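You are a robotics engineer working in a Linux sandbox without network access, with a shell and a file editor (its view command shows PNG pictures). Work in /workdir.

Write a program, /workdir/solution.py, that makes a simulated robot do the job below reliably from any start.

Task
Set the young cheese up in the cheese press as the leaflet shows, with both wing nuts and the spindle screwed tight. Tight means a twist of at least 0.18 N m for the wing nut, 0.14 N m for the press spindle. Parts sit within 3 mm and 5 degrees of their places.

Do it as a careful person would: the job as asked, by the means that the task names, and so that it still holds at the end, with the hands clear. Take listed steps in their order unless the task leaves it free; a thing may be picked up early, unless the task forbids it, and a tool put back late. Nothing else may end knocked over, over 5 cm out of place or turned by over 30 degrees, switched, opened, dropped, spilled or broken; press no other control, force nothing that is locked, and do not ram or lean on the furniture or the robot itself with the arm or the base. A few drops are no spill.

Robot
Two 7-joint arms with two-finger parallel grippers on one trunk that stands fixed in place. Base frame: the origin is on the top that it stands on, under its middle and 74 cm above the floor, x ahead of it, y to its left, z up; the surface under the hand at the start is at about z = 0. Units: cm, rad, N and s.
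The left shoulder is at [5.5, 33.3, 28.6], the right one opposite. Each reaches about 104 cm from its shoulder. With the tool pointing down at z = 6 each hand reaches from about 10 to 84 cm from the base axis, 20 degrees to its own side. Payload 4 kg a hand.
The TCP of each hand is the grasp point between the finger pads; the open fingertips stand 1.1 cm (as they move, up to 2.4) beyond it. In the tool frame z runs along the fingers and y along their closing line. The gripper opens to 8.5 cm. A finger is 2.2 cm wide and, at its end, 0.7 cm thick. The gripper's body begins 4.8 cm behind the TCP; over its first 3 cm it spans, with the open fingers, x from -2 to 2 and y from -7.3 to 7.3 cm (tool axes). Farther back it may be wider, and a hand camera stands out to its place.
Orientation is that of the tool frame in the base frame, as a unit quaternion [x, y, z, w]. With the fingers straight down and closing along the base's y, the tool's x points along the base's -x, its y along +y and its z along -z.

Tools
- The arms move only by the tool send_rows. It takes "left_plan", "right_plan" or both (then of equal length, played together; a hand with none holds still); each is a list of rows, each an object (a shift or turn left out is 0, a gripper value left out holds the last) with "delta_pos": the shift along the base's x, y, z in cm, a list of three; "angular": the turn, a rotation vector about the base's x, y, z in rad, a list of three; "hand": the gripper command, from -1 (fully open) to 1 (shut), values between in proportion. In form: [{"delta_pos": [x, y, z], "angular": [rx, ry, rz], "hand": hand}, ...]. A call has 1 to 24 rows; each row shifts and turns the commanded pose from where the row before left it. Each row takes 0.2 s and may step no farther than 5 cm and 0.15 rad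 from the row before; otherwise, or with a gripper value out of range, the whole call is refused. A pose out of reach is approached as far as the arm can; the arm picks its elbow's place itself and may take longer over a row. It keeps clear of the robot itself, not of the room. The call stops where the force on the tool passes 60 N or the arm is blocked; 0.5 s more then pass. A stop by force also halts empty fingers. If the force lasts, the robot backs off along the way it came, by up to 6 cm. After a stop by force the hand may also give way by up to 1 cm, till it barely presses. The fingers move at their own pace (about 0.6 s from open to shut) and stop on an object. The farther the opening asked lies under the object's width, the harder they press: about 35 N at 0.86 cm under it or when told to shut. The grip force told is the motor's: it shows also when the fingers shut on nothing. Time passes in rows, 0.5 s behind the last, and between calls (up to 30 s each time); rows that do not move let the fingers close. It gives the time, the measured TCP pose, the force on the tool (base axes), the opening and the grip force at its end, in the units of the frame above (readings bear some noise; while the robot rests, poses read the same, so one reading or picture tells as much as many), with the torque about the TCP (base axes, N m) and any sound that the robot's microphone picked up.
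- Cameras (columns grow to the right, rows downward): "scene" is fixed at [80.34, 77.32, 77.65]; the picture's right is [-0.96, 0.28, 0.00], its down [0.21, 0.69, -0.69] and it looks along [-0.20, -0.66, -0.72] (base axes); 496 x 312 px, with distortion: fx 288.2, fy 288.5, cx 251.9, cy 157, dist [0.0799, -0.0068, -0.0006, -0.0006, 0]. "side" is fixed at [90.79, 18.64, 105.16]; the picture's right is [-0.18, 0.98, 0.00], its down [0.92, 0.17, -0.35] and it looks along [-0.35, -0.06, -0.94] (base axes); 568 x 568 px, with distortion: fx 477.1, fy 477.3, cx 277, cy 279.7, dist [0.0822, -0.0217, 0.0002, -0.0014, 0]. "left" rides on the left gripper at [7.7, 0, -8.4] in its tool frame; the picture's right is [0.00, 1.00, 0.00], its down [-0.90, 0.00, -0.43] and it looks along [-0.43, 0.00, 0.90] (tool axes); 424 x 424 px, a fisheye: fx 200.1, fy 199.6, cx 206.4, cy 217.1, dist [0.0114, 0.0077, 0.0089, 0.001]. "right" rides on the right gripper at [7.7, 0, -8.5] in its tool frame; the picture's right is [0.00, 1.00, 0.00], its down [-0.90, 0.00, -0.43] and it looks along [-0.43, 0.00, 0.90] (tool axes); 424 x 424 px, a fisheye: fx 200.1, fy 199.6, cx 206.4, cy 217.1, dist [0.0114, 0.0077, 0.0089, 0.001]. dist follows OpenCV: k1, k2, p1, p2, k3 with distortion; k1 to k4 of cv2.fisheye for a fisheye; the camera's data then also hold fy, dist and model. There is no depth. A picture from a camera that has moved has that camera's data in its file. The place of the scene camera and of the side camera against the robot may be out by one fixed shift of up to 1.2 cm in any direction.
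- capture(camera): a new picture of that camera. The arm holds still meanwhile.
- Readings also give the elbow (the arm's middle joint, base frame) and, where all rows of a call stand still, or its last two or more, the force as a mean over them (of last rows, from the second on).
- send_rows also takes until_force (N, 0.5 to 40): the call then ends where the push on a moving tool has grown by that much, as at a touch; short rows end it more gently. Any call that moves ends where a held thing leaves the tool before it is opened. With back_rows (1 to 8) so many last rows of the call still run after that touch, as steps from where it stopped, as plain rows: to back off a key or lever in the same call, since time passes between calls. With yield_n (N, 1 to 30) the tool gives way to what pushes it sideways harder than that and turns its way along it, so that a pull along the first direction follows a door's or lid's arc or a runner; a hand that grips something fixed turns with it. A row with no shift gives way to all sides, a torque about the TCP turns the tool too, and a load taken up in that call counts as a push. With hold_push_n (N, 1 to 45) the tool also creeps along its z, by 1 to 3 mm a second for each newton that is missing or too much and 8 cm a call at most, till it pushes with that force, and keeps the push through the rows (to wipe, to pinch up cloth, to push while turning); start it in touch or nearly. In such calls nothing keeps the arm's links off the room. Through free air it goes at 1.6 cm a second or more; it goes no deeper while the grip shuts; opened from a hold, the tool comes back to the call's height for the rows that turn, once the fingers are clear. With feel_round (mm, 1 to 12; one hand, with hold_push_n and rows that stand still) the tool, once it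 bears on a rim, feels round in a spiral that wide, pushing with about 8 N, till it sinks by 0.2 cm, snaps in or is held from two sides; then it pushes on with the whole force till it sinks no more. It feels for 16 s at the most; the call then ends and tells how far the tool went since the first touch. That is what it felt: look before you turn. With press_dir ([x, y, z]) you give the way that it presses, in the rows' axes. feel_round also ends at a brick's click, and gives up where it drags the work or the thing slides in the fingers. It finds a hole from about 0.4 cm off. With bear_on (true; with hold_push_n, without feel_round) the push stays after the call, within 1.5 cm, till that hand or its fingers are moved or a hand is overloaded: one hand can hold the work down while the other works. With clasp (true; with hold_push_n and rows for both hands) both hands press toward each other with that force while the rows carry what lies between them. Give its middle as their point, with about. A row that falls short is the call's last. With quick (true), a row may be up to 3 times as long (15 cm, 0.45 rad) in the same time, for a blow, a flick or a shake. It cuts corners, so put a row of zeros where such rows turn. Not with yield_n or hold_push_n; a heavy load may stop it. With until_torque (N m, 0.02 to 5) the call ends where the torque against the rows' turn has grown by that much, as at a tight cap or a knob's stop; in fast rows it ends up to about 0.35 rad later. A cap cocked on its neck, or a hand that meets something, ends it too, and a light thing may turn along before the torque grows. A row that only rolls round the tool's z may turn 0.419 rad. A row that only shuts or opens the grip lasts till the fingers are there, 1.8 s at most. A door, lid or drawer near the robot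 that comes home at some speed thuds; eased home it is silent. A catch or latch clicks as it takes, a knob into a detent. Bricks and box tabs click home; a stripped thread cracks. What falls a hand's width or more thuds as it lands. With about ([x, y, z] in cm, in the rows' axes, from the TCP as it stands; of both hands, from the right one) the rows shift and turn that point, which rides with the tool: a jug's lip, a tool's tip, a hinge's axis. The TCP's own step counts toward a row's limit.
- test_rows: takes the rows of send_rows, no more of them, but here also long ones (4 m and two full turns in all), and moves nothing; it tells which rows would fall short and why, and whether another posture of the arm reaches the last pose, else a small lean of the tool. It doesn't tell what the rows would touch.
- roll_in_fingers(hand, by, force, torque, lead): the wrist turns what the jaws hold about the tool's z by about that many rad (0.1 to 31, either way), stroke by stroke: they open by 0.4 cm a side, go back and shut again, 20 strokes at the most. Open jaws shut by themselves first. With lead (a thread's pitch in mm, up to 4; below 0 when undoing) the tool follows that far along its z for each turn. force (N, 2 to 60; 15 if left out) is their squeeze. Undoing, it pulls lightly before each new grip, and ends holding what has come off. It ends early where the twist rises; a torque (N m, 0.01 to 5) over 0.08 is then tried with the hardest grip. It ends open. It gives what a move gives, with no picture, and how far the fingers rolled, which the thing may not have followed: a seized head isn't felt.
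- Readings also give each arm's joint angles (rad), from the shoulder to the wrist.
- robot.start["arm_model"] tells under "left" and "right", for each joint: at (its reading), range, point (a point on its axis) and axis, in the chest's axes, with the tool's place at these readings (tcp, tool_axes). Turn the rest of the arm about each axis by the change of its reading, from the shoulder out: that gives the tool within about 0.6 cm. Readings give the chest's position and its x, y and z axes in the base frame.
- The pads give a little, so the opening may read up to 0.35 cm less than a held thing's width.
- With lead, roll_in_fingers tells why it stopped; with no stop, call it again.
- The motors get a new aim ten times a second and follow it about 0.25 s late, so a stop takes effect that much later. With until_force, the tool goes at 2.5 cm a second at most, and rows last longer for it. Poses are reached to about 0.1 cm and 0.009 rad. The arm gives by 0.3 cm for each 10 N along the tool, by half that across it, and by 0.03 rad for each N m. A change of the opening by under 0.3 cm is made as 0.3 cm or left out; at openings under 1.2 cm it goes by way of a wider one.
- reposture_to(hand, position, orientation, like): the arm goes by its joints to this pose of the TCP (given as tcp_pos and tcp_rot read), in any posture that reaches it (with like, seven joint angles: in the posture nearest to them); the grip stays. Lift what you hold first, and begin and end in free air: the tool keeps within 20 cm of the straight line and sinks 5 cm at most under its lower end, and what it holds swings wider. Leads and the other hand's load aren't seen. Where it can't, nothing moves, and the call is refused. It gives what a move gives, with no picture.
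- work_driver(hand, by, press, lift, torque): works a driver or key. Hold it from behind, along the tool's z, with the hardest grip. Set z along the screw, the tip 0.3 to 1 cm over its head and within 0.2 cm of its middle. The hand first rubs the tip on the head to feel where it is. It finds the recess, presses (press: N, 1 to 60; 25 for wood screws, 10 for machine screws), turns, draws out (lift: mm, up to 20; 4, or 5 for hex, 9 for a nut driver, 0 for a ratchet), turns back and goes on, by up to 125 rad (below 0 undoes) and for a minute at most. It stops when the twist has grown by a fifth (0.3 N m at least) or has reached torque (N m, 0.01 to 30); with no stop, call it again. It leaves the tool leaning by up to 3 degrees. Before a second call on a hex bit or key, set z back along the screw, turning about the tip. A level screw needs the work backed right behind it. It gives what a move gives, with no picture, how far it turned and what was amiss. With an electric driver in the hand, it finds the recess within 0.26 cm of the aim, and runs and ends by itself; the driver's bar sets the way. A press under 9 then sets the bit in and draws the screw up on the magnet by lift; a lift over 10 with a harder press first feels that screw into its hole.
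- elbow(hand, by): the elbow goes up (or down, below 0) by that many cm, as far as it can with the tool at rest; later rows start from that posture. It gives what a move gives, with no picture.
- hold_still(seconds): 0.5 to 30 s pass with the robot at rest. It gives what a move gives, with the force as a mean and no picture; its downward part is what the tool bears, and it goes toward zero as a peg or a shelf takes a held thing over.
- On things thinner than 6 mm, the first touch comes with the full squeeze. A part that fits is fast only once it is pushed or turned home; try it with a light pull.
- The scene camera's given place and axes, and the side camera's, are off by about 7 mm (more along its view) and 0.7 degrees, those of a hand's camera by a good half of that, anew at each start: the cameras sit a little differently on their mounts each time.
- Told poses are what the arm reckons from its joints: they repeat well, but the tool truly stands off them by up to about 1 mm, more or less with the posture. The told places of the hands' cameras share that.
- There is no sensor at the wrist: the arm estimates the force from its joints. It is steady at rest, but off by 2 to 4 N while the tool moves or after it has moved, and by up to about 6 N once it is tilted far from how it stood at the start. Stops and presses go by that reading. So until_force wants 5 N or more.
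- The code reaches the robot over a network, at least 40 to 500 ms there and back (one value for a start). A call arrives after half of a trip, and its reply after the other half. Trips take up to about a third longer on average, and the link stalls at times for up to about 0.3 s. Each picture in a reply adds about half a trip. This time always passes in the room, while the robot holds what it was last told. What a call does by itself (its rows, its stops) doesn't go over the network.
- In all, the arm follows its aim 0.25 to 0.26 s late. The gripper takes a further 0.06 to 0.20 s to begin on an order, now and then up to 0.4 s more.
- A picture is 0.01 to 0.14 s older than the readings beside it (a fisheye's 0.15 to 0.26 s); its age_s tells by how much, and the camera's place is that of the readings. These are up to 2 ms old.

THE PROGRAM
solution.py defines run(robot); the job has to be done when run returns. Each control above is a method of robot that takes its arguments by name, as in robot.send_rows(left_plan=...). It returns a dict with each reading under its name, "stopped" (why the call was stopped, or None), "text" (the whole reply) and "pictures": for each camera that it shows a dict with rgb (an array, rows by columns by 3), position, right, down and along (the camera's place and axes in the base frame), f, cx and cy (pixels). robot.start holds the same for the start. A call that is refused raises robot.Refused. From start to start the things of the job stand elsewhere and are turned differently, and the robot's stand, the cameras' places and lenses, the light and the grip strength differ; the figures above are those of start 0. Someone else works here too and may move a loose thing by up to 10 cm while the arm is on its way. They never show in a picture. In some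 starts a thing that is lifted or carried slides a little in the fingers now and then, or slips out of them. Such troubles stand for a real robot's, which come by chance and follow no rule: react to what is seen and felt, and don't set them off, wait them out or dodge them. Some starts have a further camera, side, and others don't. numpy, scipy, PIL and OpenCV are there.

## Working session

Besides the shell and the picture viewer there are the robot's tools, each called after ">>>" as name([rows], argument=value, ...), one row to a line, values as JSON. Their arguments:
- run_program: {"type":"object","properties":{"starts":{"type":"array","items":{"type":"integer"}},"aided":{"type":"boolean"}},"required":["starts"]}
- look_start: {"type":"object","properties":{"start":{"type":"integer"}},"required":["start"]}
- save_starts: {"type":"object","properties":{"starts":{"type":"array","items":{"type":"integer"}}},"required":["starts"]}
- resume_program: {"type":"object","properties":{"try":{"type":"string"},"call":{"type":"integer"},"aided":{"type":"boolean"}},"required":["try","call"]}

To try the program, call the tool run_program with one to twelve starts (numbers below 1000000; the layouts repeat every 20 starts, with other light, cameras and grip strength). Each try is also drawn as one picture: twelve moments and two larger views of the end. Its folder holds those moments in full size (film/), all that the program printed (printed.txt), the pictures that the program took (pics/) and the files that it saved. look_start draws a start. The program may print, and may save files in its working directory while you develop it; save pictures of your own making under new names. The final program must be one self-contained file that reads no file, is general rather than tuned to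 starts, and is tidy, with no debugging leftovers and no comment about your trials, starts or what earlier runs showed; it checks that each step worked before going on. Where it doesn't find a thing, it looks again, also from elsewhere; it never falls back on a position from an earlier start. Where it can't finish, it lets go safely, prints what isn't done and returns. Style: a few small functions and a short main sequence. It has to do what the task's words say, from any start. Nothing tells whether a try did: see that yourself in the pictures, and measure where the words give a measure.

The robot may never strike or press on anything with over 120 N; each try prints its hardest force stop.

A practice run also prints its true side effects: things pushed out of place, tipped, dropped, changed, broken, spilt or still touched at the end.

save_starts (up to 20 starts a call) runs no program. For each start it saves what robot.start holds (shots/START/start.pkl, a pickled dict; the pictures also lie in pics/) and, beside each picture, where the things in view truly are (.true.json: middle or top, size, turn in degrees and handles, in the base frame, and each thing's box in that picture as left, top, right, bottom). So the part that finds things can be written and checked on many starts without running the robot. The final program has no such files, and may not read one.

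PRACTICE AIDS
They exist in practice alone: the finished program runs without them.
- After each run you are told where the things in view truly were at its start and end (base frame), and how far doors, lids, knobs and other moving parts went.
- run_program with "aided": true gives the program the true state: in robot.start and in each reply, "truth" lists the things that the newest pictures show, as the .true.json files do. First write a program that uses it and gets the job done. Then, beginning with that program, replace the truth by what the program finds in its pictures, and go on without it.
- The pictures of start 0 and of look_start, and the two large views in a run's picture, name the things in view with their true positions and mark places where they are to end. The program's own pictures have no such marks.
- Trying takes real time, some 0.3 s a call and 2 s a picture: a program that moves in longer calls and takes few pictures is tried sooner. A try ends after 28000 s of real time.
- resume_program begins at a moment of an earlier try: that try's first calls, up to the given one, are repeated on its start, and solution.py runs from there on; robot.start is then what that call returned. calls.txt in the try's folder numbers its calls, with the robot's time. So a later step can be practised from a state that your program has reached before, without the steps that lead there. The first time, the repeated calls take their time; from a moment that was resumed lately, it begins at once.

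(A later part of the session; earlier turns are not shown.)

```bash
cd /workdir && wc -l src/* && cat build.py
```

```text
  158 src/1_geometry.py
  109 src/2_things.py
  215 src/3_vision.py
  185 src/4_hand.py
  233 src/5_finding.py
  281 src/6_handling.py
   75 src/7_job.py
 1256 total
import glob, sys, pickle, base64, zlib
s = ''.join(open(f).read() for f in sorted(glob.glob('src/*.py')))
if 'final' in sys.argv: s = ''.join(l for l in s.splitlines(True) if not l.rstrip().endswith('#dev'))
else: s += open('dev/footer.py').read()
if 'resume' in sys.argv:   # build.py resume RUN SHOT : state as it was at the look after SHOT; resume at the printed call
    i = sys.argv.index('resume'); L = pickle.load(open(glob.glob('runs/%s*' % sys.argv[i+1])[0] + '/log.pkl', 'rb')); n = int(sys.argv[i+2])
    st = dict(things=L['looks'][n]['things'], table=L['table'], hands={l['side']: (l['mount'], l['tint']) for l in L['looks']})
    print('resume at call', L['looks'][n-1]['call'], [f for _, f in st['things']])
    s += '''
import zlib, base64
_st = pickle.loads(zlib.decompress(base64.b64decode(%r)))
def _bearings(hands):
    TABLE[:] = _st['table']
    for h in hands: h.mount, h.tint = _st['hands'][h.side]
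    for t, (at, f) in zip(THINGS, _st['things']): t.at, t.fitted = at, f
get_bearings = _bearings; Hand.untwist = lambda h: None
_install = install
def install(hands, part):
    if not part.fitted: _install(hands, part)
''' % base64.b64encode(zlib.compress(pickle.dumps(st)))
for a in sys.argv[1:]:
    if a.endswith('.py'): s += open(a).read()
open('solution.py', 'w').write(s); compile(s, 'solution.py', 'exec'); print(len(s.splitlines()), 'lines')
```

```bash
cd /workdir && cat src/1_geometry.py src/2_*.py
```

```text
"""Sets the young cheese up in the cheese press, as the leaflet shows.

Things are found by laying the outlines of their shapes on the edges in the hand cameras' pictures.
Lengths are in cm and a pose is a 4 x 4 matrix. A thing's own frame has its origin in the middle of
its underside, and its z along the axis that ends up vertical.
"""
from contextlib import suppress
from copy import copy
from dataclasses import dataclass
from itertools import product

import cv2
import numpy as np
from numpy.lib.stride_tricks import sliding_window_view
from numpy.linalg import inv, norm
from scipy.ndimage import gaussian_filter, maximum_filter, minimum_filter
from scipy.spatial import ConvexHull, KDTree
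from scipy.spatial.transform import Rotation

X, Y, Z = np.eye(3)


class Failure(Exception):
    """The job cannot be finished."""


class Setback(Failure):
    """A step did not work out, and may be tried again."""


# ---------------------------------------------------------------- geometry

def pose(place=(0, 0, 0), spin=(0, 0, 0)):
    """The pose of a place and a rotation vector."""
    at = np.eye(4)
    at[:3, :3], at[:3, 3] = cv2.Rodrigues(np.asarray(spin, float))[0], place
    return at


def spin_of(at):
    return Rotation.from_matrix(at[:3, :3]).as_rotvec()


def apply(at, points):
    return points @ at[:3, :3].T + at[:3, 3]


def unit(v):
    return v / (norm(v, axis=-1, keepdims=True) + 1e-12)


def wrap(angle, period=2 * np.pi):
    return (angle + period / 2) % period - period / 2


def heading(v):
    return np.arctan2(v[1], v[0])


def swing(a, b):
    """The shortest rotation vector that turns direction a into direction b."""
    return unit(np.cross(a, b)) * np.arctan2(norm(np.cross(a, b)), a @ b)


def tilt(at):
    return np.degrees(np.arccos(np.clip(at[2, 2], -1, 1)))


def turned(at, pivot, spin):
    return pose(pivot, spin) @ pose(-pivot) @ at


def aimed(place, z, x):
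    """The pose at place whose z lies along z, and whose x lies as near to x as it can."""
    at, y = pose(place), unit(np.cross(z, x))
    at[:3, :3] = np.column_stack([np.cross(y, unit(z)), y, unit(z)])
    return at


def downward(place, yaw):
    """A tool pose with the fingers straight down and the camera toward yaw."""
    return pose(place, yaw * Z) @ pose(spin=np.pi * X)


def box(xs, ys, zs):
    return np.array(list(product(xs, ys, zs)), float)


def lathe(*profile, x=0, sides=32):
    """The corners of a turned piece, from the (radius, height) pairs of its profile."""
    a = (np.arange(sides) + 0.5) * 2 * np.pi / sides
    return np.vstack([np.c_[x + r * np.cos(a), r * np.sin(a), np.full(sides, z)] for r, z in profile])


def around(piece, count, first=0):
    return [apply(pose(spin=(first + 2 * np.pi * k / count) * Z), piece) for k in range(count)]


def hull_edges(piece, step):
    """Rows of point, tangent, the normals of the two faces, length and sharpness, along all edges."""
    hull = ConvexHull(piece)
    normals = hull.equations[:, :3]
    for i, k in np.ndindex(hull.neighbors.shape):
        j = hull.neighbors[i, k]
        bend = normals[i] @ normals[j]
        if j > i and bend < 0.9999:
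            a, b = piece[np.delete(hull.simplices[i], k)]
            n = max(1, round(norm(b - a) / step))
            for t in (np.arange(n) + 0.5) / n:
                yield [*(a + t * (b - a)), *unit(b - a), *normals[i], *normals[j], norm(b - a) / n, bend < 0.9]


def rim_edges(x, radius, z, up, step):
    """The same rows for the rim of a hole in a face that looks up (1) or down (-1)."""
    n = round(2 * np.pi * radius / step)
    for a in np.arange(n) * 2 * np.pi / n:
        c, s = np.cos(a), np.sin(a)
        yield [x + radius * c, radius * s, z, -s, c, 0, 0, 0, up, 0, 0, up, 2 * np.pi * radius / n, True]


class Solid:
    """Convex pieces that block the view."""

    def __init__(self, pieces):
        faces = [np.unique(ConvexHull(piece).equations.round(5), axis=0) for piece in pieces]
        self.planes, self.firsts = np.vstack(faces).astype(np.float32), np.cumsum([0] + [len(f) for f in faces[:-1]])

    def hides(self, points, eye):
        """For each point, whether the line from it to eye passes through a piece."""
        heights = self.planes[:, :3] @ np.vstack([points, eye]).T.astype(np.float32) + self.planes[:, 3:] + 0.02
        falls = heights[:, :-1] - heights[:, -1:] + 1e-7
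        cuts = heights[:, :-1] / falls
        enter = np.maximum.reduceat(np.where(falls > 0, cuts, 0), self.firsts)
        leave = np.minimum.reduceat(np.where(falls < 0, cuts, 1), self.firsts)
        return (enter < leave).any(0)


class Shape(Solid):
    """Convex pieces and the rims of holes, with points along their edges and over their faces."""

    def __init__(self, pieces, rims=(), step=0.2, walls=None):
        super().__init__(walls or pieces)
        rows = [row for piece in pieces for row in hull_edges(piece, step)]
        rows += [row for rim in rims for row in rim_edges(*rim, step)]
        self.points, self.tangents, *self.faces, rest = np.hsplit(np.array(rows, float), [3, 6, 9, 12])
        self.lengths, self.sharp = rest[:, 0], rest[:, 1] > 0
        self.corners = np.vstack(pieces)
        mix = np.random.default_rng(0).dirichlet
        inside = [mix(np.full(len(p), 2 / len(p)), int(ConvexHull(p).area)) @ p for p in pieces]
        self.cloud = np.vstack([self.corners, self.points[::5], *inside])
        self.middle = np.vstack(inside)[:, 2].mean() * Z
        self.radius = norm(self.corners - self.middle, axis=1).max()

    def outline(self, eye):
        """The indices of the edge points that show from eye."""
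        front, back = [((eye - self.points) * normals).sum(1) > 0 for normals in self.faces]
        shown = np.flatnonzero((front != back) | (front & self.sharp))
        return shown[~self.hides(self.points[shown], eye)]


# ---------------------------------------------------------------- the things

@dataclass(eq=False)
class Thing:
    name: str
    shape: Shape
    sure: float  # the agreement with a picture's edges from which on it counts as seen
    colour: tuple = None  # logs of red over green, green over blue and brightness, against the table's
    spread: tuple = None  # how far each of those may be off
    patch: float = 0  # about half the radius of the patch that has this colour
    period: float = 0  # the turn about its axis after which it looks the same; 0 if it is round
    rests: tuple = ((0, 0),)  # the ways it may lie: degrees by which it is tipped, and rolled about its axis
    level: float = 2  # the height over the table at which its colour is looked for
    at: np.ndarray = None

    @property
    def middle(self):
        return apply(self.at, self.shape.middle)

    @property
    def underside(self):
        return apply(self.at, self.shape.corners)[:, 2].min()


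@dataclass(eq=False)
class Part(Thing):
    grip: tuple = None  # held along its axis: the fingertips' height on it, and its width there
    pinch: tuple = ((), 0)  # held from the side: the heights that the fingers' middle may have, and its width
    squeeze: float = 9  # how far under its width the fingers are told to go
    guide: Thing = None  # what it goes into or onto
    seat: tuple = None  # its place in the press: along the line of the posts, and up
    entry: float = 0  # the height of its underside where it starts to go in
    tips_above: float = 0  # how low the fingertips may go with it
    lead: float = 0  # the pitch of its thread, which takes TURNS turns
    stroke: tuple = None  # to screw it down: the turn of one stroke, and the fingers' opening in it
    tight: bool = False
    fitted: bool = False


def wing_nut(side):
    wing = np.array([(x, y, z) for x, z in ((.8, .28), (2, 1.17), (2, 2.1), (1.2, 2.1), (.8, 1.3)) for y in (-.18, .18)])
    shape = Shape([lathe((.9, 0), (.9, 1.2), sides=24), *around(wing, 2)], [(0, .4, 1.2, 1), (0, .4, 0, -1)], 0.12)
    rests = (0, 0), (20, 0), (20, 90), (48, 90), (90, 0), (128, 0), (180, 0)
    return Part('wing nut', shape, .42, (.3, 1.05, -.35), (.25, .5, .7), .8, np.pi, rests,
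                grip=(.35, 1.8), pinch=([1.6], 4), guide=PRESS, seat=(7 * side, 13.8), entry=15,
                lead=.125, stroke=(np.pi, 2.1))


TURNS = 6
UPRIGHT = (0, 0), (15, 0), (35, 0)  # flat, or leaning on a board or on the press
POSTS = [lathe(*profile, x=x, sides=20) for x in (-7, 7)
         for profile in (((.71, 1.8), (.71, 12.2)), ((.39, 12.2), (.39, 14.93), (.33, 15)))]
PEGS = around(box((3.03, 3.76), (-.46, .46), (1.8, 3.4)), 4, np.pi / 4)
STAVES = around(np.array([(r, r * y, z) for r in (2.5, 2.8) for y in (-.2, .2) for z in (0, 5.58)]), 16)
SHEET = np.array([(x, y, z) for x, z in ((9.6, 0), (9.4, 0), (-9.4, 26.5), (-9.6, 26.5)) for y in (-21, 21)])
BAR = [box((-7, 7), (-1.1, 1.1), (0, 1.6)), lathe((1.6, 0), (1.6, 1.6)), *around(lathe((1.4, 0), (1.4, 1.6), x=7), 2)]
SLAB = Shape([box((-13, 13), (-14.8, 14.8), (0, .8))], step=0.6)
SLAB_TOP = box(np.linspace(-13, 13, 53), np.linspace(-14.8, 14.8, 60), [.6])  # a fingertip may graze it
KNOB = lathe((1.2, 5.86), (2.5, 6.22), (2.5, 7.42), (2, 7.78), sides=8)

PRESS = Thing('press', Shape([box((-9.2, 9.2), (-6, 6), (.2, 1.5)), *POSTS, *PEGS], [(0, 5.21, 2.24, 1)], 0.3),
              .45, (-.35, -.37, -.5), (.2, .2, .6), 4, np.pi)
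LEAFLET = Thing('leaflet', Shape([SHEET], step=1), .4)
HOLDER = Thing('holder', Shape([lathe((.95, .8), (.95, 3.8))], [(0, .5, 3.8, 1)], 0.12), .15)
BOARDS = (Thing('dark board', SLAB, .75, (.47, .4, -.82), (.15, .2, .4), 7, np.pi, level=.8),
          Thing('light board', SLAB, .75, (.1, .15, .08), (.06, .1, .3), 7, np.pi, level=.8))
DISC = Part('draining disc', Shape([lathe((2.9, 0), (2.9, .8))]),
            .81, (.16, .27, -.05), (.08, .15, .3), 1.5, rests=UPRIGHT,
            grip=(.05, 5.8), pinch=([.4], 5.8), squeeze=.35, guide=PRESS, seat=(0, 1.8), entry=3.4, tips_above=3.45)
MOULD = Part('mould', Shape([lathe((2.9, 0), (2.9, 5.6))], [(0, 2.52, 5.6, 1), (0, 2.52, 0, -1)], walls=STAVES),
             .72, (.08, -.06, -.15), (.05, .06, .4), 1.5, rests=(*UPRIGHT, (90, 0)), level=3.5,
             grip=(3.2, 5.8), pinch=([2.2], 5.8), squeeze=.35, guide=PRESS, seat=(0, 2.6), entry=3.4)
CHEESE = Part('cheese', Shape([lathe((2.15, 0), (2.4, .25), (2.4, 4.15), (2.15, 4.4))]),
              .81, (.09, .4, 0), (.06, .25, .3), 1.4, rests=(*UPRIGHT, (90, 0)), level=3.5,
              grip=(3, 4.8), pinch=([1.8], 4.8), squeeze=.25, guide=MOULD, seat=(0, 2.6), entry=8.2, tips_above=8.5)
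FOLLOWER = Part('follower', Shape([lathe((2.45, 0), (2.45, 1.2)), lathe((1.17, 1.2), (1.17, 3.9))], [(0, .8, 3.9, 1)]),
                .62, (.25, .65, -.2), (.12, .3, .4), 1.3, rests=(*UPRIGHT, (115, 0), (180, 0)),
                grip=(1.8, 2.35), pinch=([.6], 4.9), guide=MOULD, seat=(0, 7), entry=8.2)
CROSSBAR = Part('crossbar', Shape(BAR, [(-7, .45, 1.6, 1), (0, .55, 1.6, 1), (7, .45, 1.6, 1)]),
                .52, (.66, .7, -.8), (.12, .25, .4), 2.4, np.pi,
                grip=(.3, 3.2), guide=PRESS, seat=(0, 12.2), entry=15)
NUTS = wing_nut(-1), wing_nut(1)
SPINDLE = Part('spindle', Shape([KNOB, lathe((.39, 0), (.39, 5.86), sides=20)], step=0.15),
               .54, (1.1, .1, -1.1), (.35, .3, .7), 1.4, np.pi / 4, ((0, 0), (73, 0), (90, 0), (90, 22.5), (180, 0)), 3.5,
               grip=(5.9, 4.62), pinch=([3.8, 2.9, 2, 4.4], .85), guide=CROSSBAR, seat=(0, 10.45), entry=13.8,
               lead=.15, stroke=(.75 * np.pi, 4.45))
PARTS = DISC, MOULD, CHEESE, FOLLOWER, CROSSBAR, *NUTS, SPINDLE
THINGS = PRESS, LEAFLET, CROSSBAR, DISC, CHEESE, FOLLOWER, SPINDLE, MOULD, *NUTS  # the easiest to tell first


def reach_of_tips(width):
    """How far the fingertips stand beyond the TCP at this opening."""
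    return np.sqrt(5.715 ** 2 - (width / 2 - 0.5) ** 2) - 3.2


def gripper_boxes(width):
    """The gripper as boxes in the tool frame: lowest and highest corners; the camera comes last."""
    tip, half, span = reach_of_tips(width), width / 2, 6.6 + 0.11 * width
    return np.array([[[-1.1, half, -1], [1.1, half + 0.75, tip]], [[-1.1, -half - 0.75, -1], [1.1, -half, tip]],
                     [[-1.1, half, -3], [1.1, half + 1.4, tip - 0.6]], [[-1.1, -half - 1.4, -3], [1.1, -half, tip - 0.6]],
                     [[-2, half, -5], [2, half + 3.2, tip - 3.7]], [[-2, -half - 3.2, -5], [2, -half, tip - 3.7]],
                     [[-2, -span, -10], [2, span, -4.5]], [[-5.6, -3.8, -16], [3.8, 3.8, -8.3]],
                     [[-4.6, -4.6, -35], [8.3, 4.6, -15]], [[3.8, -1.7, -12], [10, 1.7, -8.2]]])


PAD_SIDE = [(1.11, -2.68)] + [(.55 + .56 * np.cos(a), .52 + .56 * np.sin(a)) for a in np.linspace(0, np.pi / 2, 5)]
OPEN_PADS = Shape(around(np.array([(s * x, y, z) for x, z in PAD_SIDE for s in (-1, 1) for y in (4.31, 4.95)]), 2), step=0.12)
```

```bash
cd /workdir && cat src/3_*.py src/4_*.py
```

```text
# ---------------------------------------------------------------- vision

class View:
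    """A picture from a hand camera, with the (solid, pose) pairs that block parts of it."""

    def __init__(self, hand, picture, blockers=()):
        self.hand, self.blockers, self.rgb = hand, list(blockers), picture['rgb']
        self.told = aimed(picture['position'], np.array(picture['along']), np.array(picture['right']))
        self.focal, self.centre = np.array([picture['f'], picture['fy']]), np.array([picture['cx'], picture['cy']])
        self.lens = [*picture['dist'][::-1], 1]
        self.image = cv2.GaussianBlur(np.log(self.rgb.astype(np.float32) + 60), (0, 0), 0.6)
        gx, gy = (cv2.Scharr(self.image, -1, *order, scale=1 / 32) for order in ((1, 0), (0, 1)))
        squares = ((gx + 1j * gy) ** 2).sum(2)
        self.edges = (squares / (abs(squares) + 0.02 ** 2)).astype(np.complex64)

    @property
    def camera(self):
        return self.told @ self.hand.mount

    def project(self, points):
        p = apply(inv(self.camera), points)
        angle = np.arctan2(norm(p[..., :2], axis=-1), p[..., 2])
        return unit(p[..., :2]) * (angle * np.polyval(self.lens, angle ** 2))[..., None] * self.focal + self.centre

    def shows(self, points, blockers=()):
        shown = norm((self.project(points) - self.centre) / self.focal, axis=1) < 0.98
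        for solid, at in [*self.blockers, *blockers]:
            local = apply(inv(at), np.vstack([points[shown], self.camera[:3, 3]]))
            shown[shown] = ~solid.hides(local[:-1], local[-1])
        return shown

    def outline(self, shape, at, blockers=()):
        """For the visible edge points of a shape: their places, their pixels, the normals of the
        outline in the picture, the pixels gained per cm along each base axis, and their lengths."""
        eye = self.camera[:3, 3]
        i = shape.outline(apply(inv(at), eye))
        i = i[self.shows(apply(at, shape.points[i]), blockers)]
        points = apply(at, shape.points[i])
        across = np.cross(unit(points - eye), shape.tangents[i] @ at[:3, :3].T)
        pixels = self.project(points)
        rate = (self.project(points + 0.01 * unit(across)) - pixels) / 0.01
        gains = unit(across) * norm(rate, axis=1, keepdims=True)
        return points, pixels, unit(rate), gains, shape.lengths[i] * norm(across, axis=1)

    def seek(self, pixels, normals, reach):
        """How far along each normal the likeliest edge lies, and how clear it is (0 to 1)."""
        steps = np.arange(-2 * reach - 1, 2 * reach + 1.1, 0.5)
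        profiles = sample(self.image, pixels[:, None] + steps[:, None] * normals[:, None], cv2.INTER_CUBIC)
        slope = norm(profiles[:, 2:] - profiles[:, :-2], axis=2)
        before, here, after, steps = slope[:, :-2], slope[:, 1:-1], slope[:, 2:], steps[2:-2]
        merit = ((here > before) & (here >= after)) * np.minimum(here, 0.3) * np.exp(-0.5 * (steps / reach) ** 2)
        best = np.arange(len(pixels)), merit.argmax(1)
        a, b, c = before[best], here[best], after[best]
        offsets = steps[best[1]] + np.clip(0.25 * (a - c) / (a - 2 * b + c - 1e-9), -0.5, 0.5)
        return offsets, np.minimum(b / 0.12, 1) * (merit[best] > 0)


def sample(image, pixels, mode=cv2.INTER_LINEAR):
    return cv2.remap(image, pixels.astype(np.float32), None, mode)


def doubled(normals):
    """Directions as complex numbers that agree with View.edges where an edge lies across them."""
    return (normals[:, 0] - 1j * normals[:, 1]) ** 2


def misfits(view, shape, at, reach, axes=np.eye(3), blockers=()):
    """A row for each visible edge point: the pixels it moves as the shape shifts along and turns about
    the axes, the same as the camera does, how far off the edge in the picture lies, and how clear it is."""
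    points, pixels, normals, gains, _ = view.outline(shape, at, blockers)
    if not len(points):
        return np.zeros((1, 14))
    eye, camera = view.camera[:3, 3], view.camera[:3, :3]
    return np.column_stack([gains @ axes, np.cross(points - apply(at, shape.middle), gains) @ axes,
                            -gains @ camera, np.cross(gains, points - eye) @ camera,
                            *view.seek(pixels, normals, reach)])


def best_step(rows, slack, moved, reach):
    """The step that removes the misfits, heedless of outliers, and held back by what slack is left."""
    n, slack = len(slack), np.array(slack) + 1e-6
    rates, offsets, clear, step = rows[:, :n], rows[:, 12], rows[:, 13], np.zeros(n)
    for _ in range(5):
        weighted = rates.T * clear / (1 + (2 * (offsets - rates @ step) / reach) ** 2)
        step = np.linalg.solve(weighted @ rates + np.diag(slack ** -2), weighted @ offsets - moved / slack ** 2)
    return step


def nudged(shape, at, step, axes=np.eye(3)):
    return pose(axes @ step[:3]) @ turned(at, apply(at, shape.middle), axes @ step[3:6])


def refine(shape, at, views, slack, axes=np.eye(3), blockers=(), reaches=(4, 3, 2, 1.5, 1, 1)):
    """The pose near at that lays the outline on the views' edges; slack tells how far it may
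    shift along the axes and turn about them."""
    moved = np.zeros(6)
    for reach in reaches:
        step = best_step(np.vstack([misfits(v, shape, at, reach, axes, blockers) for v in views]), slack, moved, reach)
        at, moved = nudged(shape, at, step, axes), moved + step
    return at


def agreement(shape, at, views, blockers=(), least=0.25):
    """How well the outline agrees with the views' edges (1 at best), and the weight of that evidence.
    It counts against a pose if less than the least share of the outline shows."""
    total, length = 0, 1e-6
    for view in views:
        _, pixels, normals, _, lengths = view.outline(shape, at, blockers)
        columns, rows = pixels.round().astype(int).clip(0, len(view.edges) - 1).T
        total += lengths @ (view.edges[rows, columns] * doubled(normals)).real
        length += max(lengths.sum(), least * shape.lengths[shape.outline(apply(inv(at), view.camera[:3, 3]))].sum())
    return total / length, total - 0.35 * length


def shift_scorer(view, spot, shifts, cell):
    """A function that scores a shape's outline in the view for each of the shifts from a pose near spot."""
    zoom = min(1, norm(spot - view.camera[:3, 3]) / view.focal[0] / cell)
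    jumps = ((view.project(spot + shifts) - view.project(spot)) * zoom).round().astype(int).clip(-40, 40)
    margin = abs(jumps).max()
    small = cv2.resize(view.edges.view(np.float32).reshape(*view.edges.shape, 2), None, None, zoom, zoom, cv2.INTER_AREA)
    small = cv2.GaussianBlur(small, (0, 0), 0.7)
    windows = sliding_window_view(np.pad(small.view(np.complex64)[..., 0], margin), (2 * margin + 1,) * 2)

    def scores(shape, at, blockers):
        _, pixels, normals, _, lengths = view.outline(shape, at, blockers)
        columns, rows = ((pixels + 0.5) * zoom).astype(int).clip(0, len(small) - 1).T
        sums = np.tensordot((lengths * doubled(normals)).astype(np.complex64), windows[rows, columns], 1).real
        return sums[jumps[:, 1] + margin, jumps[:, 0] + margin], lengths.sum()
    return scores


def search(shape, families, views, shifts, cell, slack, axes=np.eye(3), blockers=(), least=0.25):
    """Tries each pose of each family at all shifts, refines the family's best ones, and
    returns the pose with most evidence and its agreement."""
    spot = apply(families[0][0], shape.middle)
    scorers, found = [shift_scorer(view, spot, shifts, cell) for view in views], []
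    for family in families:
        tries = []
        for at in family:
            sums, length = map(sum, zip(*(scores(shape, at, blockers) for scores in scorers)))
            tries.append((sums.max() / np.sqrt(length + 1), pose(shifts[sums.argmax()]) @ at))
        for _, at in sorted(tries, key=lambda t: -t[0])[:2]:
            at = refine(shape, at, views, slack, axes, blockers, (3, 2, 1.5, 1))
            found.append((*agreement(shape, at, views, blockers, least), at))
    fit, _, at = max(found, key=lambda f: f[1])
    return at, fit


def lying_poses(thing, rest, spot, cell):
    """The poses in which a thing may lie on spot in one of its ways, at all headings."""
    lying = pose(spin=np.radians(rest[0]) * X) @ pose(spin=np.radians(rest[1]) * Z)
    period = 2 * np.pi if any(rest) else thing.period
    count = max(1, round(period * thing.shape.radius / cell / 3))
    for yaw in np.arange(count) * period / count:
        at = pose(spin=yaw * Z) @ lying
        lowest = apply(at, thing.shape.corners)[:, 2].min() * any(rest)
        yield pose(spot - [*apply(at, thing.shape.middle)[:2], lowest]) @ at


def locate(thing, spot, views, blockers=()):
    """The pose of a thing that rests near spot, or up to 2 cm above it, and its agreement."""
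    loose, cell = isinstance(thing, Part), max(0.2, thing.shape.radius / 35)
    steps = np.arange(-20, 21) * cell
    shifts = box(steps, steps, np.arange(0, 2.1, 0.4) if loose else [0])
    families = [list(lying_poses(thing, rest, spot, cell)) for rest in thing.rests]
    slack = (1, 1, .5, .2, .2, .2) if loose else (2, 2, 0, 0, 0, .2)
    return search(thing.shape, families, views, shifts, cell, slack, blockers=blockers, least=0.5)


def table_map(view, height, blockers=()):
    """The view's colours (as in Thing.colour) and edge strength on the grid; NaN where it doesn't show."""
    points = GRID + height * Z
    pixels = view.project(points)
    red, green, blue = np.log(sample(view.rgb, pixels) + 10.0).transpose(2, 0, 1)
    values = np.dstack([red - green, green - blue, green, sample(abs(view.edges), pixels)])
    values[~view.shows(points.reshape(-1, 3), blockers).reshape(red.shape)] = np.nan
    return values - [*view.hand.tint, 0]


def table_tint(views):
    """The table's colour in these views: it is the greenest of the large surfaces."""
    middle = (abs(GRID[..., :2] - [50, 0]) < [18, 55]).all(2)
    colours = np.vstack([table_map(view, 0)[middle, :3] for view in views])
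    low, high = np.nanpercentile(colours[:, 0], (15, 35))
    return np.median(colours[(low <= colours[:, 0]) & (colours[:, 0] <= high)], axis=0)


def likeness(maps, colour, spread):
    return mean_seen(np.exp(-0.5 * (((maps[..., :3] - colour) / spread) ** 2).sum(-1)))


def mean_seen(maps):
    return np.nansum(maps, 0) / (np.isfinite(maps).sum(0) + 0.3)


def table_top(maps):
    """The mask of the grid's cells that lie on the table."""
    bare = (gaussian_filter(likeness(maps, 0, (.04, .05, .4)), 4) > 0.35).astype(np.uint8)
    return cv2.fillConvexPoly(bare, cv2.convexHull(cv2.findNonZero(bare)), 1) > 0


def spots(thing, maps, allowed):
    """The places where a patch of the thing's colour stands out, the likeliest first."""
    size = thing.patch / GRID_STEP
    alike, busy = likeness(maps, thing.colour, thing.spread) * allowed, mean_seen(maps[..., 3])
    patches = (gaussian_filter(alike, size) - gaussian_filter(alike, 2.5 * size)) * gaussian_filter(busy, size)
    peaks = (patches == maximum_filter(patches, round(4 * size))) & allowed
    return GRID[peaks][np.argsort(-patches[peaks])]


GRID_STEP = 0.35
GRID = np.stack(np.meshgrid(np.arange(5, 85, GRID_STEP), np.arange(-70, 70, GRID_STEP), [0]), -1)[:, :, 0]
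TABLE = np.zeros(GRID.shape[:2], bool)  # the cells that have been seen to lie on the table


# ---------------------------------------------------------------- the hands

PLAY = 1.4  # by how much the fingers open wider than what they are to take
SNAGS = []  # points of other things that have turned out to be in the fingers' way


def obstacles(but):
    things = others(but) + [HOLDER] * (HOLDER.at is not None)
    return np.vstack([GRID[0, 0], *SNAGS] + [apply(thing.at, thing.shape.cloud) for thing in things])


def boards_beside(part):
    """Points on the boards' tops near a part, if it lies lower than they are."""
    tops = [apply(board.at, SLAB_TOP) for board in BOARDS if board.at is not None and part.underside < 0.5]
    tops = np.reshape(tops, (-1, 3))
    return tops[norm(tops - part.middle, axis=1) < 7]


def let_fall(part):
    """Takes a lost part to have come down on what is below it."""
    points = obstacles(part)
    part.at[2, 3] -= part.underside - points[norm((points - part.middle)[:, :2], axis=1) < 3.2, 2].max(initial=0)


def headroom(start, end, but):
    """The height above which the way from start to end is clear."""
    points, way = obstacles(but), (end - start)[:2]
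    offsets = points[:, :2] - start[:2]
    along = np.clip(offsets @ way / (way @ way + 1e-6), 0, 1)
    return points[norm(offsets - along[:, None] * way, axis=1) < 11, 2].max(initial=8.5) + 1.5


def clearance(tool, opening, points):
    """The least gap between the gripper and the points, or the boards, as it comes in to a pose."""
    boxes = gripper_boxes(opening)
    near = apply(inv(tool), points[norm(points - tool[:3, 3], axis=1) < 35])
    local = np.vstack([near + back * Z for back in (0, 4, 8)] + [99 * Z])[:, None]
    gaps = np.maximum(boxes[:, 0] - local, local - boxes[:, 1]).clip(0)
    return min(norm(gaps, axis=2).min(), min(apply(tool, box(*b.T))[:, 2].min() for b in boxes[4:]) - 1)


class Hand:
    """An arm with its gripper and camera, and the part that it holds."""

    def __init__(self, robot, side):
        self.robot, self.side, self.outward = robot, side, 1 if side == 'left' else -1
        self.mount, self.tint = np.eye(4), np.zeros(3)  # the camera's error of place, and its colour cast
        self.part, self.hold = None, None  # hold is the part's pose in the tool frame
        self.shoulder, self.berth = np.array([6, 33.3 * self.outward, 28.6]), downward([46, 40 * self.outward, 30], 0)
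        self.note(robot.start)

    def note(self, reply):
        keys = 'tcp_pos', 'tcp_rot', 'grip_width', 'finger_force', 'wrist_torque', 'joint angles'
        place, turn, self.width, self.grip_force, torque, joints = (reply[f'{self.side}_{key}'] for key in keys)
        self.tool = pose(place, Rotation.from_quat(turn).as_rotvec())
        self.twist, self.elbow_out = torque[2], abs(joints[2]) > 1.05
        if self.part:
            self.part.at = self.tool @ self.hold

    def send(self, rows, **options):
        """Plays the rows, and tells whether what the options ask for ended them."""
        for first in range(0, len(rows), 24):
            try:
                reply = self.robot.send_rows(**{self.side + '_plan': rows[first:first + 24]}, **options)
            except self.robot.Refused as refusal:
                raise Setback(refusal) from None
            self.note(reply)
            stopped = reply['stopped']
            if stopped and self.part and 'left the tool' in stopped:
                lost, self.part = self.part, None
                let_fall(lost)
                raise Setback(f'the {lost.name} slipped out of the fingers')
            if stopped and not options:
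                raise Setback(stopped)
            if stopped:
                return True
        return False

    def ahead(self, place):
        """The yaw at which the wrist is in the middle of its range."""
        return heading(place - self.shoulder)

    def split(self, tool):
        """A tool pose as seven numbers: its place, its lean, and its yaw counted from ahead."""
        lean = swing(-Z, tool[:3, 2])
        return np.r_[tool[:3, 3], lean, wrap(heading((pose(spin=-lean) @ tool)[:, 0]) - self.ahead(tool[:3, 3]))]

    def move(self, target, step=4.5, **options):
        """Goes straight to a pose, easing in and out, with rows no longer than step."""
        start = self.split(self.tool)
        way = self.split(target) - start
        count = int(1.5 * max(norm(way[:3]) / step, (norm(way[3:6]) + abs(way[6]) + norm(way[:2]) / 30) / 0.145)) + 1
        s = np.linspace(0, 1, count + 1)
        poses = [pose(q[:3], q[3:6]) @ downward(0 * Z, q[6] + self.ahead(q[:3]))
                 for q in start + np.outer(s * s * (3 - 2 * s), way)]
        touched = self.send([row(b[:3, 3] - a[:3, 3], spin_of(b @ inv(a))) for a, b in zip(poses, poses[1:])] + [{}], **options)
        if not touched and norm((self.tool - target)[:3, 3]) > 1:
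            raise Setback(f'the {self.side} arm fell short of {target[:3, 3].round()}')
        return touched

    def settle(self, target):
        """Comes down to a pose, anew if need be, till it is as true above it as the arm can make it."""
        self.move(target, 1)
        for _ in range(3):
            if norm((self.tool - target)[:2, 3]) > 0.035:
                self.move(pose(0.6 * Z) @ target, 1)
                self.move(target, 1)
        dev('settle', self.tool[:3, 3] - target[:3, 3], spin_of(self.tool @ inv(target)) * 57)  #dev

    def hang(self, tool):
        """How far the gripper or its load reaches below the TCP at this pose."""
        corners = [box(*b.T) for b in gripper_boxes(self.width)]
        load = [apply(self.hold, self.part.shape.corners)] if self.part else []
        return -(np.vstack(corners + load) @ tool[2, :3]).min()

    def reaches(self, tool, utmost=71):
        """Whether the wrist is neither too near the shoulder at this pose, nor too far from it."""
        return 26.5 < norm(apply(tool, -31 * Z) - self.shoulder) < utmost

    def above(self, tool, other=None):
        """The pose, lifted clear of all that stands near it or on the way to the other, and leaned into reach."""
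        other = tool if other is None else other
        level = headroom(other[:3, 3], tool[:3, 3], self.part) + max(self.hang(other), self.hang(tool))
        tool = pose(max(level - tool[2, 3], 0) * Z) @ tool
        lean = swing(tool[:3, 2], tool[:3, 3] - self.shoulder)
        leaned = [turned(tool, tool[:3, 3], share * lean) for share in sorted(np.arange(-30, 30) / 50, key=abs)]
        return next(filter(self.reaches, leaned), tool)

    def travel(self, target):
        """Goes up, across and down to a pose."""
        for waypoint in self.above(self.tool, target), self.above(target, self.tool), target:
            if not np.allclose(waypoint, self.tool, atol=0.15):
                self.move(waypoint)

    def untwist(self):
        """Goes to its berth with the elbow up and the wrist in the middle of its range."""
        self.send([row((30 - self.tool[2, 3]) / 12 * Z)] * 12)
        for ahead in 0, 6, -4:
            with suppress(self.robot.Refused):
                return self.note(self.robot.reposture_to(
                    hand=self.side, position=list(self.berth[:3, 3] + ahead * X), orientation=[1, 0, 0, 0],
                    like=[0, .25, 0, 1.6, 0, 1.29, 0]))
        raise Failure(f'the {self.side} arm cannot take its working posture')

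    def fingers(self, opening):
        self.send(finger_rows(opening))

    def fingertips(self):
        reach, half = reach_of_tips(self.width), self.width / 2 + 0.4
        return apply(self.tool, box((-.6, .6), (-half, half), [reach]))

    def close_on(self, part, width, doubt=(-0.55, 0.55)):
        """Grips a part; tells whether the fingers stop as near to its width as they should."""
        asked = max(width - part.squeeze, 0)
        self.fingers(asked)
        dev('closed', part.name, self.width, self.grip_force)  #dev
        if self.width > asked + 0.08 and doubt[0] < self.width - width < doubt[1]:
            self.part, self.hold = part, inv(self.tool) @ part.at
        return self.part is part

    def let_go(self):
        """Opens the fingers a little and draws them back."""
        self.part = None
        self.fingers(self.width + 1)
        self.move(self.tool @ pose(-6 * Z), 1.5)

    def look(self):
        self.note(self.robot.hold_still(seconds=0.5))
        picture = self.robot.capture(camera=self.side)['pictures'][self.side]
        return View(self, picture, [(Solid([box(*b.T) for b in gripper_boxes(self.width)[:-1]]), self.tool)])

    def look_down(self, place, turn, back=0):
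        """A view from above a place, with the camera turned from ahead and the hand drawn back from it."""
        self.travel(self.above(downward(place, self.ahead(place) + turn) @ pose(-back * X)))
        return self.look()


def row(shift=(0, 0, 0), spin=(0, 0, 0)):
    return {'delta_pos': [float(v) for v in shift], 'angular': [float(v) for v in spin]}


def finger_rows(opening):
    return [{'hand': float(np.clip(1 - opening / 4.25, -1, 1))}, {}]
```

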